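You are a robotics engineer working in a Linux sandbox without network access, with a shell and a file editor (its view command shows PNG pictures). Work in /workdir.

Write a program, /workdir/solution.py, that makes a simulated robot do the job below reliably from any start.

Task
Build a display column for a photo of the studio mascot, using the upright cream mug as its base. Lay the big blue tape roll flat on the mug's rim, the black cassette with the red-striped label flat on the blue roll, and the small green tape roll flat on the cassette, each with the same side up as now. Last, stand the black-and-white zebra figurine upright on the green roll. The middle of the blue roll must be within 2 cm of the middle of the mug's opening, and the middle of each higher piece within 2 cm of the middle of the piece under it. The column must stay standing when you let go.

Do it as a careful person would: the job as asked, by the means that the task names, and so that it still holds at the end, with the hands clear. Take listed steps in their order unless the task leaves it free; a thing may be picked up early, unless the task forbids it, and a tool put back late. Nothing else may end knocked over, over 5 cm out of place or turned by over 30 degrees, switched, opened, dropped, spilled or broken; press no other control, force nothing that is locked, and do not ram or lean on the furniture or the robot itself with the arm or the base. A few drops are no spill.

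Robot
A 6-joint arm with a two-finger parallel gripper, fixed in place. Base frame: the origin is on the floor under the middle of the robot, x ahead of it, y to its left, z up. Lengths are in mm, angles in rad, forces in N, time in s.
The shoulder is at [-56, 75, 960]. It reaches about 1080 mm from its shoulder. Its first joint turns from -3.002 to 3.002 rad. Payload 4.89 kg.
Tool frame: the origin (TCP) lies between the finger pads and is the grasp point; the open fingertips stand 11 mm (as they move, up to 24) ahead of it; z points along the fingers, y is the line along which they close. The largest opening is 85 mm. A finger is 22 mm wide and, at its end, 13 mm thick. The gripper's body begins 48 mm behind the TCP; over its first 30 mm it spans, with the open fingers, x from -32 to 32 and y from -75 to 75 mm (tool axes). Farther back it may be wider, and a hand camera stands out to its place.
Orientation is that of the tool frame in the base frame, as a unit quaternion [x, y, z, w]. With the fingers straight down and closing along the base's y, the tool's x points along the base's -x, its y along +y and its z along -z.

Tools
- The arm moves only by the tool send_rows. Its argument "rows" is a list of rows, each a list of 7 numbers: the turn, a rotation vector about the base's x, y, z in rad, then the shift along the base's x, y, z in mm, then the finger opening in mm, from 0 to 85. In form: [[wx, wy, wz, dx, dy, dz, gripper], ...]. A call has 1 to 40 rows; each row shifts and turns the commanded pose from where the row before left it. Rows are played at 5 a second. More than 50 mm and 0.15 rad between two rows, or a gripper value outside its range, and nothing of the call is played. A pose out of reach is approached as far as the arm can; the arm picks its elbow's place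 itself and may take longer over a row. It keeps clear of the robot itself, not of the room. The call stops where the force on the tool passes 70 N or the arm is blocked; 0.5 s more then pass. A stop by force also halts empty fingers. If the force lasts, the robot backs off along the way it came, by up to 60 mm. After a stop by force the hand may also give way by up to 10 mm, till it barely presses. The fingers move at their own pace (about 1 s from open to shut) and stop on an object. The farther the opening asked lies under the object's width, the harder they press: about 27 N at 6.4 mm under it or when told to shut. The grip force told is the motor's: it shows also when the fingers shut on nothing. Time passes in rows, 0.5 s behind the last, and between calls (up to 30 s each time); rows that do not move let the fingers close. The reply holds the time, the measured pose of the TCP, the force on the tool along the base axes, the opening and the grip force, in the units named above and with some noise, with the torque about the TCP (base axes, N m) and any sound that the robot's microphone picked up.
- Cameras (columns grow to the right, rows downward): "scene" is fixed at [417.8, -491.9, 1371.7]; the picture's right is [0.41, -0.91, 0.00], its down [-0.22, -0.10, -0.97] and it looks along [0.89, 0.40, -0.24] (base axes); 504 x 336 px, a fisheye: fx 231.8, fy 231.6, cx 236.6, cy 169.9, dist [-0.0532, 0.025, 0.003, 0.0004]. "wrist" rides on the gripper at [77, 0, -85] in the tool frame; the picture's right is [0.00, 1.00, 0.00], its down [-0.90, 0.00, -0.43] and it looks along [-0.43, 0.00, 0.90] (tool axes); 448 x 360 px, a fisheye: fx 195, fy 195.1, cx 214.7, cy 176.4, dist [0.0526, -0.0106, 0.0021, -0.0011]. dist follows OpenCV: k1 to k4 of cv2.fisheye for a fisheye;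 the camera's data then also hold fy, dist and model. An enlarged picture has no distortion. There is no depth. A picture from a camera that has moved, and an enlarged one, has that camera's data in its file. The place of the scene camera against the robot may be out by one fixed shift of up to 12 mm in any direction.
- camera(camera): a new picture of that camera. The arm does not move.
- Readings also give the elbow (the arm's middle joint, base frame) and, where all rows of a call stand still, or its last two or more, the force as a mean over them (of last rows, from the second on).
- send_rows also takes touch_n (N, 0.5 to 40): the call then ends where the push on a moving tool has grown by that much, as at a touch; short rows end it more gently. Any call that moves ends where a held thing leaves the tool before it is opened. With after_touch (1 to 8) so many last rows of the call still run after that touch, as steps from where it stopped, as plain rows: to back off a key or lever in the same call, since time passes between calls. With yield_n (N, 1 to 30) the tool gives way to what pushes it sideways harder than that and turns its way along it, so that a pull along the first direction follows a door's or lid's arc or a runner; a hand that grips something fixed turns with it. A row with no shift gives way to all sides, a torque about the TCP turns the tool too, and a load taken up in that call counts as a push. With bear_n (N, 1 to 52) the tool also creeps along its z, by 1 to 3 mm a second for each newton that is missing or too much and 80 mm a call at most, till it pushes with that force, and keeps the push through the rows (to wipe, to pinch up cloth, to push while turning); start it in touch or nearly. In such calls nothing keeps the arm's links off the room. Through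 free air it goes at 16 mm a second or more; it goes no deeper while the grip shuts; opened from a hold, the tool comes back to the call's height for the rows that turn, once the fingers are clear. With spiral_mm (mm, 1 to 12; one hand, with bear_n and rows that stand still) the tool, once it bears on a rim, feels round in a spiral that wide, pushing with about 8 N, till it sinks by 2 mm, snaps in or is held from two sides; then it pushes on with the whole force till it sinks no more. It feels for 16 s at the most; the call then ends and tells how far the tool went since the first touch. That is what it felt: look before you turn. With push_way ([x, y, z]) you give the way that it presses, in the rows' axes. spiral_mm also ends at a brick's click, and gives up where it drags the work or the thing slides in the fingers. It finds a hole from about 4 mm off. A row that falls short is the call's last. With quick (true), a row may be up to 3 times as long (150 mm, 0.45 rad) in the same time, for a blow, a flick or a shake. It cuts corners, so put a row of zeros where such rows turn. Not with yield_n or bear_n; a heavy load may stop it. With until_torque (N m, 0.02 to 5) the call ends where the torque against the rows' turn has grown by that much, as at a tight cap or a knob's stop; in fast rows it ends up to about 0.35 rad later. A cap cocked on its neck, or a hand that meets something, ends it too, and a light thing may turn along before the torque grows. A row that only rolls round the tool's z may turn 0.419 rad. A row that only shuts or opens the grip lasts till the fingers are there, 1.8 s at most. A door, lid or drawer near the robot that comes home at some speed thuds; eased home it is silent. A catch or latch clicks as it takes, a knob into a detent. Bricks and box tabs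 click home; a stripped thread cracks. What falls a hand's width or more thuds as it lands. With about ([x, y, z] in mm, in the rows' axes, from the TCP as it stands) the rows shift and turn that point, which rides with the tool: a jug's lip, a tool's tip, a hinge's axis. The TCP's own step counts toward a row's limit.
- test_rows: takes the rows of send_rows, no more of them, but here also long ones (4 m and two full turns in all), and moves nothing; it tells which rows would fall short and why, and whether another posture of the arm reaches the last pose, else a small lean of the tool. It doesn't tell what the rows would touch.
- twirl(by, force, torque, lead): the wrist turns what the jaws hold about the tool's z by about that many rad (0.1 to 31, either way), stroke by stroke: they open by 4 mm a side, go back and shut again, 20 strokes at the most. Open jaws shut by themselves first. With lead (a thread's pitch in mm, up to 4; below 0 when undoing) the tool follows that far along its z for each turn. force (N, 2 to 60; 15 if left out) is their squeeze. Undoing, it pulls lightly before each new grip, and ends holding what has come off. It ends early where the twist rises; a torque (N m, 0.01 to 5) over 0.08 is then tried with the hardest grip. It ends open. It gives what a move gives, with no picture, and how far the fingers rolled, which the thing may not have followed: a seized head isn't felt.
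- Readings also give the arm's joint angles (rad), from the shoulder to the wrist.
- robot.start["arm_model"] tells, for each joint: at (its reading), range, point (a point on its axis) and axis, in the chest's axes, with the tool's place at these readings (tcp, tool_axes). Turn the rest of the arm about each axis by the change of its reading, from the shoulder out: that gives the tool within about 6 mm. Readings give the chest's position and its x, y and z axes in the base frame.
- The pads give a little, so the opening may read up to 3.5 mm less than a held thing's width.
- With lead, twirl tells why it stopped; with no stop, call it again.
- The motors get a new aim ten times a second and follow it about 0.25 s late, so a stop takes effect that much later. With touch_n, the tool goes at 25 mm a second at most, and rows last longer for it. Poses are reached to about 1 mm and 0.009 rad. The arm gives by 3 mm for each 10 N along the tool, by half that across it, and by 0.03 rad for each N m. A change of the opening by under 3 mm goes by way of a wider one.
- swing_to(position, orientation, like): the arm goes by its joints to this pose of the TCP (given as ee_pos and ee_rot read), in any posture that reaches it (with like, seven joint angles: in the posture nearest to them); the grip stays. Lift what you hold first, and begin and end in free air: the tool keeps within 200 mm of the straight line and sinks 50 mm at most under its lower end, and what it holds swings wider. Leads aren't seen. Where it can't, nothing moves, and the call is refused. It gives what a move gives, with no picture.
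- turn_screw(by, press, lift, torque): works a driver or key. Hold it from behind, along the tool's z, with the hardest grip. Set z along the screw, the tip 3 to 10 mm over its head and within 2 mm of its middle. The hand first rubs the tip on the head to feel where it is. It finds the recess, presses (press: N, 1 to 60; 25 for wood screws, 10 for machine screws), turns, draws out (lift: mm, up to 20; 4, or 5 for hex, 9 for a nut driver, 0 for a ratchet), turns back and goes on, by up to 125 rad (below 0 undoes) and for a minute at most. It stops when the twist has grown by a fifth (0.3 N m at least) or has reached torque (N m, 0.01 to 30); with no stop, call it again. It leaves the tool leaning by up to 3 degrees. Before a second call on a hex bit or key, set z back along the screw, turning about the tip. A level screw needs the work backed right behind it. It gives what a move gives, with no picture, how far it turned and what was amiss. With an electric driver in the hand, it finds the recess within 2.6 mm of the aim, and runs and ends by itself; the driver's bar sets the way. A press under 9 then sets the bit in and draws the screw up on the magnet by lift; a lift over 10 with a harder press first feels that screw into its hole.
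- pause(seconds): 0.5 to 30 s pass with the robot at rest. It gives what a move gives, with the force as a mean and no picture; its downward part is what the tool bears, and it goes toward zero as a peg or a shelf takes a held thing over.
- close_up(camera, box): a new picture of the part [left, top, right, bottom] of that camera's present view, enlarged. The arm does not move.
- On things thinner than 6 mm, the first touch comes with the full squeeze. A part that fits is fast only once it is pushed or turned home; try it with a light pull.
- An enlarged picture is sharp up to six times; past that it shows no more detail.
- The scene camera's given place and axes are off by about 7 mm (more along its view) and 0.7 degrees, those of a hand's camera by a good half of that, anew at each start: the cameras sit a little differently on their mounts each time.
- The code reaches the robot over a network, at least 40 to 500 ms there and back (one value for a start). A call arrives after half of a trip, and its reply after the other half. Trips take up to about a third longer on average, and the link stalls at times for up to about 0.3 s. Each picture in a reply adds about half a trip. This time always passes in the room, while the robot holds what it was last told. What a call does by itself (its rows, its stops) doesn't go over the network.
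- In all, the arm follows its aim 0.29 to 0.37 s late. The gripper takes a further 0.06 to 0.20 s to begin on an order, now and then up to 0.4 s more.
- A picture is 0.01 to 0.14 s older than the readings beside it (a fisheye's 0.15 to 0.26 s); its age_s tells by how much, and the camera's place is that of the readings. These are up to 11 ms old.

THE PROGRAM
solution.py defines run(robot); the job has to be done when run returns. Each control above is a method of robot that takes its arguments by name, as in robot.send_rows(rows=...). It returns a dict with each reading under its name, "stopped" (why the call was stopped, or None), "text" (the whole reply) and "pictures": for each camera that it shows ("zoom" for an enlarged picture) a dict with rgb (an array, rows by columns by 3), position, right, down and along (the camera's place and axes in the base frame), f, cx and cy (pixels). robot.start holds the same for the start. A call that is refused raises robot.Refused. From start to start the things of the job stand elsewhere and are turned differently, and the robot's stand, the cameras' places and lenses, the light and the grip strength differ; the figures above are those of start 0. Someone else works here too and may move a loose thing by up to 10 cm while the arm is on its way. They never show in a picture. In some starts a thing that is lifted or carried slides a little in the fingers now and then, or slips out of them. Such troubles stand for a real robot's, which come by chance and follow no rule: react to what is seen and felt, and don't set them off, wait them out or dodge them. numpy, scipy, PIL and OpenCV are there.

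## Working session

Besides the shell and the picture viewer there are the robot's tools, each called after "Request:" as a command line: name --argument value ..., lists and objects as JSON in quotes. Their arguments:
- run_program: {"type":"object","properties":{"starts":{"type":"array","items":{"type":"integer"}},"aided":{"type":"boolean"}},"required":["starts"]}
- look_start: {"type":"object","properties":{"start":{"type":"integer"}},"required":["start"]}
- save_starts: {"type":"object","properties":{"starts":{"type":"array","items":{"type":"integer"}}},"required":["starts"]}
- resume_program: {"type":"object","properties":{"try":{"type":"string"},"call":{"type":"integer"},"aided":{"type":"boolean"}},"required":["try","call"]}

Start 0 reads:
clock: 0.0
ee_pos: [213.9, 483.7, 1072.4]
ee_rot: [0.0, 1.0, 0.0, 0.0]
wrist_force: [-0.7, -0.4, -0.6]
ft_torque: [-0.01, 0.01, -0.01]
opening: 85.4
gripper_force: 0.1
joint angles: [0.997, 0.009, 0.0, 1.742, 1.752, 1.571, 0.997]
elbow: [55.3, 8.6, 1383.9]
chest position: [0.1, -0.1, 960.0]
chest axes: [[1.0, -0.0002, 0.0], [0.0002, 1.0, 0.0], [0.0, 0.0, 1.0]]
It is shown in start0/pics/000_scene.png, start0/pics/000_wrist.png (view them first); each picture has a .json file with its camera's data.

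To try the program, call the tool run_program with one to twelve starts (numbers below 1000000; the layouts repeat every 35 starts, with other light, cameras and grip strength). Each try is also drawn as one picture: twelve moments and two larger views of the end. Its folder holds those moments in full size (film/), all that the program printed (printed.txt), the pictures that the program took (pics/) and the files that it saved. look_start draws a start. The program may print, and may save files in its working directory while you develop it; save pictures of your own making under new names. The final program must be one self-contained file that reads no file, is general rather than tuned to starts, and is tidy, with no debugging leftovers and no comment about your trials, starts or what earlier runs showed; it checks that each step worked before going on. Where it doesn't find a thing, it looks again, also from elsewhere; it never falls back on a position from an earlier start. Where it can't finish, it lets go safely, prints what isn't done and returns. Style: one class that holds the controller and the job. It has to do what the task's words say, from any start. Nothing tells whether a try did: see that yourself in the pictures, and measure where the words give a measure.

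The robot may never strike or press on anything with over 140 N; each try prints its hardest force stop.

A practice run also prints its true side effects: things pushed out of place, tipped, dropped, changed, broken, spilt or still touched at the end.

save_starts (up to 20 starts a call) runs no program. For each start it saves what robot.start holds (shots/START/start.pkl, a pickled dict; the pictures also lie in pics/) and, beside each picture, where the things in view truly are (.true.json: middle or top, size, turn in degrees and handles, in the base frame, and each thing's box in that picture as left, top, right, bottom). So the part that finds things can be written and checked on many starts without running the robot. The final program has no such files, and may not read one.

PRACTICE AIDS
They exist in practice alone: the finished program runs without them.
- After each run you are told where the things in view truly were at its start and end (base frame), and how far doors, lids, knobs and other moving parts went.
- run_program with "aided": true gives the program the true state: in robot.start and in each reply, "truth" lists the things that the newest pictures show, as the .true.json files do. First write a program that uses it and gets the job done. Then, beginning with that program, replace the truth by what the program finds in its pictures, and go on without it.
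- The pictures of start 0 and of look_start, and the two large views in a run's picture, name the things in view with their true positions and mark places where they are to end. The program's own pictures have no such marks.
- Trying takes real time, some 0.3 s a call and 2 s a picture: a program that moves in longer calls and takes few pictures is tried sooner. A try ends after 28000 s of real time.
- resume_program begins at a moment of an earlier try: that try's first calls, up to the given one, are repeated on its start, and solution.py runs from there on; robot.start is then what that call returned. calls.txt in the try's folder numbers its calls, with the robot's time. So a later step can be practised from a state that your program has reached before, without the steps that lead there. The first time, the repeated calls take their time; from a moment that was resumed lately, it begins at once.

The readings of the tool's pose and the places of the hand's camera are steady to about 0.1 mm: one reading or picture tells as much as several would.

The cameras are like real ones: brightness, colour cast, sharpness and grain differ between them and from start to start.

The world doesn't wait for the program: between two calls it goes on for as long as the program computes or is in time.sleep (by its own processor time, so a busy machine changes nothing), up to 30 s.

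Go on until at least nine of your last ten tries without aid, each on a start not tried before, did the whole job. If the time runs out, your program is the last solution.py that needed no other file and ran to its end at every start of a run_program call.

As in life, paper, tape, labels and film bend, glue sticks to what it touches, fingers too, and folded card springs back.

```bash
cd /workdir; ls -laR . | head -50; cat start0/pics/*.json; nproc; free -g; python3 -c "import sys, cv2, scipy, numpy; print(sys.version, cv2.__version__, scipy.__version__, numpy.__version__)"; pip list 2>/dev/null
```

```text
.:
total 16
drwxr-xr-x  4 agent agent 4096 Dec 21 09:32 .
drwxr-xr-x 22 root  root  4096 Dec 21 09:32 ..
drwxr-xr-x  2 agent agent 4096 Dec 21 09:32 pics
drwxr-xr-x  3 agent agent 4096 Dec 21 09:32 start0

./pics:
total 8
drwxr-xr-x 2 agent agent 4096 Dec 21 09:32 .
drwxr-xr-x 4 agent agent 4096 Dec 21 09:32 ..

./start0:
total 12
drwxr-xr-x 3 agent agent 4096 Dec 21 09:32 .
drwxr-xr-x 4 agent agent 4096 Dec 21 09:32 ..
drwxr-xr-x 2 agent agent 4096 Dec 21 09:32 pics

./start0/pics:
total 484
drwxr-xr-x 2 agent agent   4096 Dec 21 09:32 .
drwxr-xr-x 3 agent agent   4096 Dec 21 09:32 ..
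-rw-r--r-- 1 agent agent    271 Jan  1  1970 000_scene.json
-rw-r--r-- 1 agent agent 267531 Jan  1  1970 000_scene.png
-rw-r--r-- 1 agent agent    270 Jan  1  1970 000_wrist.json
-rw-r--r-- 1 agent agent 205623 Jan  1  1970 000_wrist.png
{"position": [417.8, -491.9, 1371.7], "right": [0.4108, -0.9117, 0.0], "down": [-0.2157, -0.0972, -0.9716], "along": [0.8858, 0.3992, -0.2366], "f": 231.8, "cx": 236.6, "cy": 169.9, "fy": 231.6, "dist": [-0.0532, 0.025, 0.003, 0.0004], "model": "fisheye", "age_s": 0.248}{"position": [136.8, 483.7, 1157.8], "right": [0.001, 1.0, 0.0003], "down": [0.9028, -0.0011, 0.4302], "along": [0.4302, -0.0002, -0.9028], "f": 195.0, "cx": 214.7, "cy": 176.4, "fy": 195.1, "dist": [0.0526, -0.0106, 0.0021, -0.0011], "model": "fisheye", "age_s": 0.238}2
               total        used        free      shared  buff/cache   available
Mem:               3           0           3           0           0           3
Swap:              0           0           0
3.13.15 (main, Aug  5 2026, 12:25:43) [GCC 15.3.0] 4.12.0 1.16.1 2.3.5
```

View /workdir/start0/pics/000_scene.png

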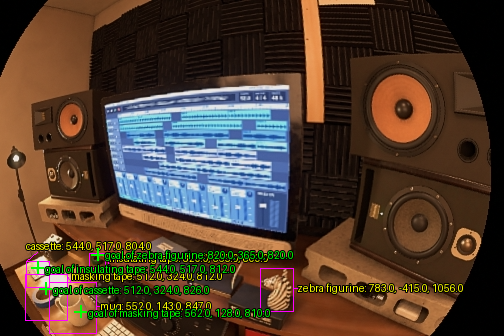

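View /workdir/start0/pics/000_wrist.png

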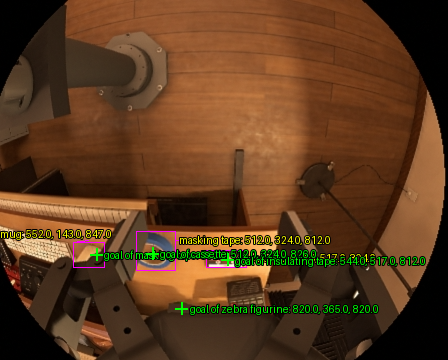

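Request:
save_starts --starts '[0,1,2,3,4,5,6,7,8,9,10,11,12,13,14,15,16,17,18,19]'

```text
shots/0: start.pkl, pics/000_scene.true.json, pics/000_wrist.true.json
shots/1: start.pkl, pics/000_scene.true.json, pics/000_wrist.true.json
shots/2: start.pkl, pics/000_scene.true.json, pics/000_wrist.true.json
shots/3: start.pkl, pics/000_scene.true.json, pics/000_wrist.true.json
shots/4: start.pkl, pics/000_scene.true.json, pics/000_wrist.true.json
shots/5: start.pkl, pics/000_scene.true.json, pics/000_wrist.true.json
shots/6: start.pkl, pics/000_scene.true.json, pics/000_wrist.true.json
shots/7: start.pkl, pics/000_scene.true.json, pics/000_wrist.true.json
shots/8: start.pkl, pics/000_scene.true.json, pics/000_wrist.true.json
shots/9: start.pkl, pics/000_scene.true.json, pics/000_wrist.true.json
shots/10: start.pkl, pics/000_scene.true.json, pics/000_wrist.true.json
shots/11: start.pkl, pics/000_scene.true.json, pics/000_wrist.true.json
shots/12: start.pkl, pics/000_scene.true.json, pics/000_wrist.true.json
shots/13: start.pkl, pics/000_scene.true.json, pics/000_wrist.true.json
shots/14: start.pkl, pics/000_scene.true.json, pics/000_wrist.true.json
shots/15: start.pkl, pics/000_scene.true.json, pics/000_wrist.true.json
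shots/16: start.pkl, pics/000_scene.true.json, pics/000_wrist.true.json
shots/17: start.pkl, pics/000_scene.true.json, pics/000_wrist.true.json
shots/18: start.pkl, pics/000_scene.true.json, pics/000_wrist.true.json
shots/19: start.pkl, pics/000_scene.true.json, pics/000_wrist.true.json
```

Request:
look_start --start 1

```text
clock: 0.0
ee_pos: [165.4, -407.4, 1094.8]
ee_rot: [0.0, 1.0, -0.001, 0.0]
wrist_force: [0.2, -0.1, -0.2]
ft_torque: [0.03, -0.03, 0.0]
opening: 85.4
gripper_force: 0.1
joint angles: [-1.642, -0.216, 0.0, 1.887, 1.67, 1.571, -1.642]
elbow: [73.3, 92.6, 1375.0]
chest position: [0.0, 0.1, 960.0]
chest axes: [[1.0, -0.0002, 0.0], [0.0002, 1.0, 0.0], [0.0, 0.0, 1.0]]
pictures: runs/002_start1/pics/000_scene.png, runs/002_start1/pics/000_wrist.png
```

Request:
save_starts --starts '[20,21,22,23,24,25,26,27,28,29,30,31,32,33,34]'

```text
shots/20: start.pkl, pics/000_scene.true.json, pics/000_wrist.true.json
shots/21: start.pkl, pics/000_scene.true.json, pics/000_wrist.true.json
shots/22: start.pkl, pics/000_scene.true.json, pics/000_wrist.true.json
shots/23: start.pkl, pics/000_scene.true.json, pics/000_wrist.true.json
shots/24: start.pkl, pics/000_scene.true.json, pics/000_wrist.true.json
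shots/25: start.pkl, pics/000_scene.true.json, pics/000_wrist.true.json
shots/26: start.pkl, pics/000_scene.true.json, pics/000_wrist.true.json
shots/27: start.pkl, pics/000_scene.true.json, pics/000_wrist.true.json
shots/28: start.pkl, pics/000_scene.true.json, pics/000_wrist.true.json
shots/29: start.pkl, pics/000_scene.true.json, pics/000_wrist.true.json
shots/30: start.pkl, pics/000_scene.true.json, pics/000_wrist.true.json
shots/31: start.pkl, pics/000_scene.true.json, pics/000_wrist.true.json
shots/32: start.pkl, pics/000_scene.true.json, pics/000_wrist.true.json
shots/33: start.pkl, pics/000_scene.true.json, pics/000_wrist.true.json
shots/34: start.pkl, pics/000_scene.true.json, pics/000_wrist.true.json
```

```bash
cd /workdir; ls -R shots/0 runs; cat shots/0/pics/*.true.json; python3 -c "
import pickle
d=pickle.load(open('shots/0/start.pkl','rb'))
for k,v in d.items():
    if k=='pictures':
        for c,p in v.items(): print(c,{a:(b if a!='rgb' else b.shape) for a,b in p.items()})
    else: print(k,':',v)
"
```

```text
runs:
002_start1

runs/002_start1:
pics

runs/002_start1/pics:
000_scene.json
000_scene.png
000_wrist.json
000_wrist.png

shots/0:
pics
start.pkl

shots/0/pics:
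000_scene.json
000_scene.png
000_scene.true.json
000_wrist.json
000_wrist.png
000_wrist.true.json
{"time_s": 0.0, "things": [{"name": "masking tape", "centre": [512.0, 324.0, 812.0], "size": [112.0, 112.0, 25.0], "yaw": 163.0, "tilt": 0, "foot_top_z": [800.0, 825.0], "box": [25, 274, 67, 320]}, {"name": "mug", "centre": [552.0, 143.0, 847.0], "size": [116.0, 78.0, 95.0], "yaw": 124.0, "tilt": 0, "foot_top_z": [800.0, 895.0], "handles": [[522.0, 187.0, 855.0]], "box": [49, 282, 96, 333]}, {"name": "cassette", "centre": [544.0, 517.0, 804.0], "size": [100.0, 64.0, 9.0], "yaw": -90.0, "tilt": 0, "foot_top_z": [800.0, 809.0], "box": [26, 261, 49, 287]}, {"name": "insulating tape", "centre": [820.0, 365.0, 809.0], "size": [62.0, 62.0, 19.0], "yaw": 70.0, "tilt": 0, "foot_top_z": [800.0, 819.0], "box": [89, 253, 105, 268]}, {"name": "zebra figurine", "centre": [783.0, -415.0, 1056.0], "size": [71.0, 46.0, 87.0], "yaw": -112.0, "tilt": 0, "foot_top_z": [1013.0, 1100.0], "box": [260, 268, 293, 311]}]}{"time_s": 0.0, "things": [{"name": "masking tape", "centre": [512.0, 324.0, 812.0], "size": [112.0, 112.0, 25.0], "yaw": 163.0, "tilt": 0, "foot_top_z": [800.0, 825.0], "box": [136, 231, 175, 270]}, {"name": "mug", "centre": [552.0, 143.0, 847.0], "size": [116.0, 78.0, 95.0], "yaw": 124.0, "tilt": 0, "foot_top_z": [800.0, 895.0], "handles": [[522.0, 187.0, 855.0]], "box": [73, 242, 104, 267]}, {"name": "cassette", "centre": [544.0, 517.0, 804.0], "size": [100.0, 64.0, 9.0], "yaw": -90.0, "tilt": 0, "foot_top_z": [800.0, 809.0], "box": [206, 250, 246, 267]}, {"name": "insulating tape", "centre": [820.0, 365.0, 809.0], "size": [62.0, 62.0, 19.0], "yaw": 70.0, "tilt": 0, "foot_top_z": [800.0, 819.0]}, {"name": "zebra figurine", "centre": [783.0, -415.0, 1056.0], "size": [71.0, 46.0, 87.0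], "yaw": -112.0, "tilt": 0, "foot_top_z": [1013.0, 1100.0]}]}stopped : None
text : clock: 0.0
ee_pos: [213.9, 483.7, 1072.4]
ee_rot: [0.0, 1.0, 0.0, 0.0]
wrist_force: [-0.7, -0.4, -0.6]
ft_torque: [-0.01, 0.01, -0.01]
opening: 85.4
gripper_force: 0.1
joint angles: [0.997, 0.009, 0.0, 1.742, 1.752, 1.571, 0.997]
elbow: [55.3, 8.6, 1383.9]
chest position: [0.1, -0.1, 960.0]
chest axes: [[1.0, -0.0002, 0.0], [0.0002, 1.0, 0.0], [0.0, 0.0, 1.0]]
clock : 0.0
ee_pos : [213.9, 483.7, 1072.4]
ee_rot : [0.0, 1.0, 0.0, 0.0]
wrist_force : [-0.7, -0.4, -0.6]
ft_torque : [-0.01, 0.01, -0.01]
opening : 85.4
gripper_force : 0.1
joint angles : [0.997, 0.009, 0.0, 1.742, 1.752, 1.571, 0.997]
elbow : [55.3, 8.6, 1383.9]
chest position : [0.1, -0.1, 960.0]
chest axes : [[1.0, -0.0002, 0.0], [0.0002, 1.0, 0.0], [0.0, 0.0, 1.0]]
scene {'position': array([ 417.8, -491.9, 1371.7]), 'right': array([ 0.4108, -0.9117,  0.    ]), 'down': array([-0.2157, -0.0972, -0.9716]), 'along': array([ 0.8858,  0.3992, -0.2366]), 'f': 231.8, 'cx': 236.6, 'cy': 169.9, 'fy': 231.6, 'dist': array([-0.0532,  0.025 ,  0.003 ,  0.0004]), 'model': 'fisheye', 'age_s': 0.248, 'rgb': (336, 504, 3)}
wrist {'position': array([ 136.8,  483.7, 1157.8]), 'right': array([1.e-03, 1.e+00, 3.e-04]), 'down': array([ 0.9028, -0.0011,  0.4302]), 'along': array([ 4.302e-01, -2.000e-04, -9.028e-01]), 'f': 195.0, 'cx': 214.7, 'cy': 176.4, 'fy': 195.1, 'dist': array([ 0.0526, -0.0106,  0.0021, -0.0011]), 'model': 'fisheye', 'age_s': 0.238, 'rgb': (360, 448, 3)}
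arm_model : {'at': [0.99588, 0.00942, 0.0, 1.74254, 1.75196, 1.5708, 0.99606], 'range': [[-2.96706, 2.96706], [-1.65806, 1.95477], [0.0, 0.0], [0.03491, 2.86234], [-1.15192, 4.76475], [-2.96706, 2.96706], [-3.05433, 3.05433]], 'point': [[60.0, 0.0, 0.0], [-55.8, 75.0, 0.0], [-55.8, 75.0, 0.0], [56.3, 7.2, 425.0], [266.0, 330.8, 354.4], [159.4, 399.8, 354.4], [213.8, 483.7, 254.4]], 'axis': [[0.0, 0.0, 1.0], [-0.8392, 0.5438, 0.0], [0.0, 0.0, 0.0], [-0.8392, 0.5438, 0.0], [0.8392, -0.5438, 0.0], [-0.5438, -0.8392, 0.0], [0.0, 0.0, -1.0]], 'slides': [False, False, False, False, False, False, False], 'tcp': [213.8, 483.7, 112.3], 'tool_axes': [[-1.0, 0.0002, 0.0], [0.0002, 1.0, 0.0], [0.0, 0.0, -1.0]]}
```

View /workdir/runs/002_start1/pics/000_scene.png

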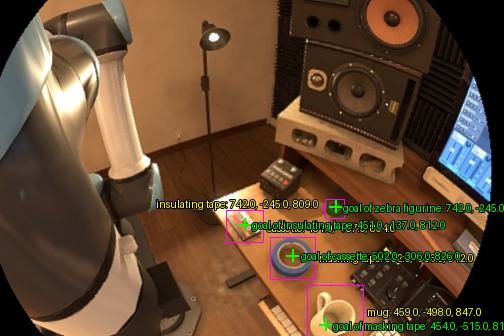

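View /workdir/runs/002_start1/pics/000_wrist.png

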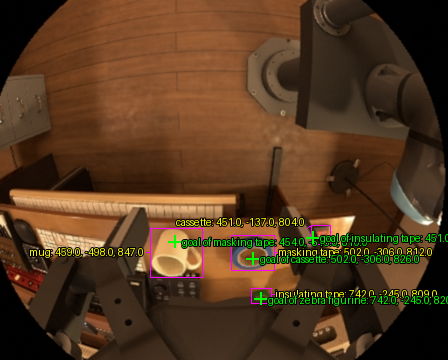

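```bash
cd /workdir; cat > tab.py <<'E'
import pickle, json, numpy as np, cv2
for s in range(35):
    d=pickle.load(open(f'shots/{s}/start.pkl','rb'))
    T={}
    for c in('scene','wrist'):
        for t in json.load(open(f'shots/{s}/pics/000_{c}.true.json'))['things']:
            T.setdefault(t['name'],t); T[t['name']].setdefault('in','')
            if 'box' in t: T[t['name']]['in']+=c[0]
    p=d['pictures']['scene']; w=d['pictures']['wrist']
    print(s,'ee',d['ee_pos'],d['ee_rot'],'chest',d['chest position'],'sh',d['arm_model']['point'][1],'J',d['joint angles'])
    print('   cam',p['position'],p['along'],p['f'],p.get('model'),p['rgb'].shape,'| wrist',w['f'],w.get('model'),w['rgb'].shape,np.round(w['position']-d['ee_pos'],1),w['along'])
    for n,t in sorted(T.items()): print('     ',n,t['centre'],t['size'],t['yaw'],t['tilt'],t['foot_top_z'],t['in'])
for c in ('scene','wrist'):
  for k in range(0,35,12):
    ims=[]
    for s in range(k,k+12):
        if s<35:
            im=cv2.imread(f'shots/{s}/pics/000_{c}.png'); im=cv2.resize(im,(504,336) if c=='scene' else (448,360)); cv2.putText(im,str(s),(5,25),0,0.9,(0,255,0),2)
        else: im=np.zeros_like(ims[0])
        ims.append(im)
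    cv2.imwrite(f'pics/sheet_{c}_{k}.png',np.vstack([np.hstack(ims[i:i+4]) for i in range(0,12,4)]))
E
python3 tab.py > tab.txt; head -c 29000 tab.txt
```

```text
0 ee [213.9, 483.7, 1072.4] [0.0, 1.0, 0.0, 0.0] chest [0.1, -0.1, 960.0] sh [-55.8, 75.0, 0.0] J [0.997, 0.009, 0.0, 1.742, 1.752, 1.571, 0.997]
   cam [ 417.8 -491.9 1371.7] [ 0.8858  0.3992 -0.2366] 231.8 fisheye (336, 504, 3) | wrist 195.0 fisheye (360, 448, 3) [-77.1   0.   85.4] [ 4.302e-01 -2.000e-04 -9.028e-01]
      cassette [544.0, 517.0, 804.0] [100.0, 64.0, 9.0] -90.0 0 [800.0, 809.0] sw
      insulating tape [820.0, 365.0, 809.0] [62.0, 62.0, 19.0] 70.0 0 [800.0, 819.0] s
      masking tape [512.0, 324.0, 812.0] [112.0, 112.0, 25.0] 163.0 0 [800.0, 825.0] sw
      mug [552.0, 143.0, 847.0] [116.0, 78.0, 95.0] 124.0 0 [800.0, 895.0] sw
      zebra figurine [783.0, -415.0, 1056.0] [71.0, 46.0, 87.0] -112.0 0 [1013.0, 1100.0] s
1 ee [165.4, -407.4, 1094.8] [0.0, 1.0, -0.001, 0.0] chest [0.0, 0.1, 960.0] sh [197.7, -9.8, 0.0] J [-1.642, -0.216, 0.0, 1.887, 1.67, 1.571, -1.642]
   cam [ 227.6 -486.7 1363.4] [ 0.381   0.6619 -0.6456] 231.8 fisheye (336, 504, 3) | wrist 195.0 fisheye (360, 448, 3) [-76.9  -0.1  85.3] [ 0.4295 -0.0023 -0.9031]
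      cassette [451.0, -137.0, 804.0] [100.0, 64.0, 9.0] -90.0 0 [800.0, 809.0] sw
      insulating tape [742.0, -245.0, 809.0] [62.0, 62.0, 19.0] 17.0 0 [800.0, 819.0] sw
      masking tape [502.0, -306.0, 812.0] [112.0, 112.0, 25.0] -83.0 0 [800.0, 825.0] sw
      mug [459.0, -498.0, 847.0] [116.0, 78.0, 95.0] 73.0 0 [800.0, 895.0] sw
2 ee [499.3, -184.7, 1085.1] [0.0, 1.0, 0.0, 0.0] chest [0.1, -0.1, 960.1] sh [147.0, 107.1, 0.0] J [-0.682, -0.072, 0.0, 1.787, 1.716, 1.571, -0.682]
   cam [ 411.3 -483.8 1372.1] [ 0.5585  0.8009 -0.2159] 231.8 fisheye (336, 504, 3) | wrist 195.0 fisheye (360, 448, 3) [-75.5   0.   82.7] [ 4.302e-01  6.000e-04 -9.027e-01]
      cassette [500.0, 0.0, 804.0] [100.0, 64.0, 9.0] -90.0 0 [800.0, 809.0] sw
      insulating tape [803.0, -165.0, 809.0] [62.0, 62.0, 19.0] -169.0 0 [800.0, 819.0] swTraceback (most recent call last):
  File "/workdir/tab.py", line 12, in <module>
    for n,t in sorted(T.items()): print('     ',n,t['centre'],t['size'],t['yaw'],t['tilt'],t['foot_top_z'],t['in'])
                                                              ~^^^^^^^^
KeyError: 'size'
```

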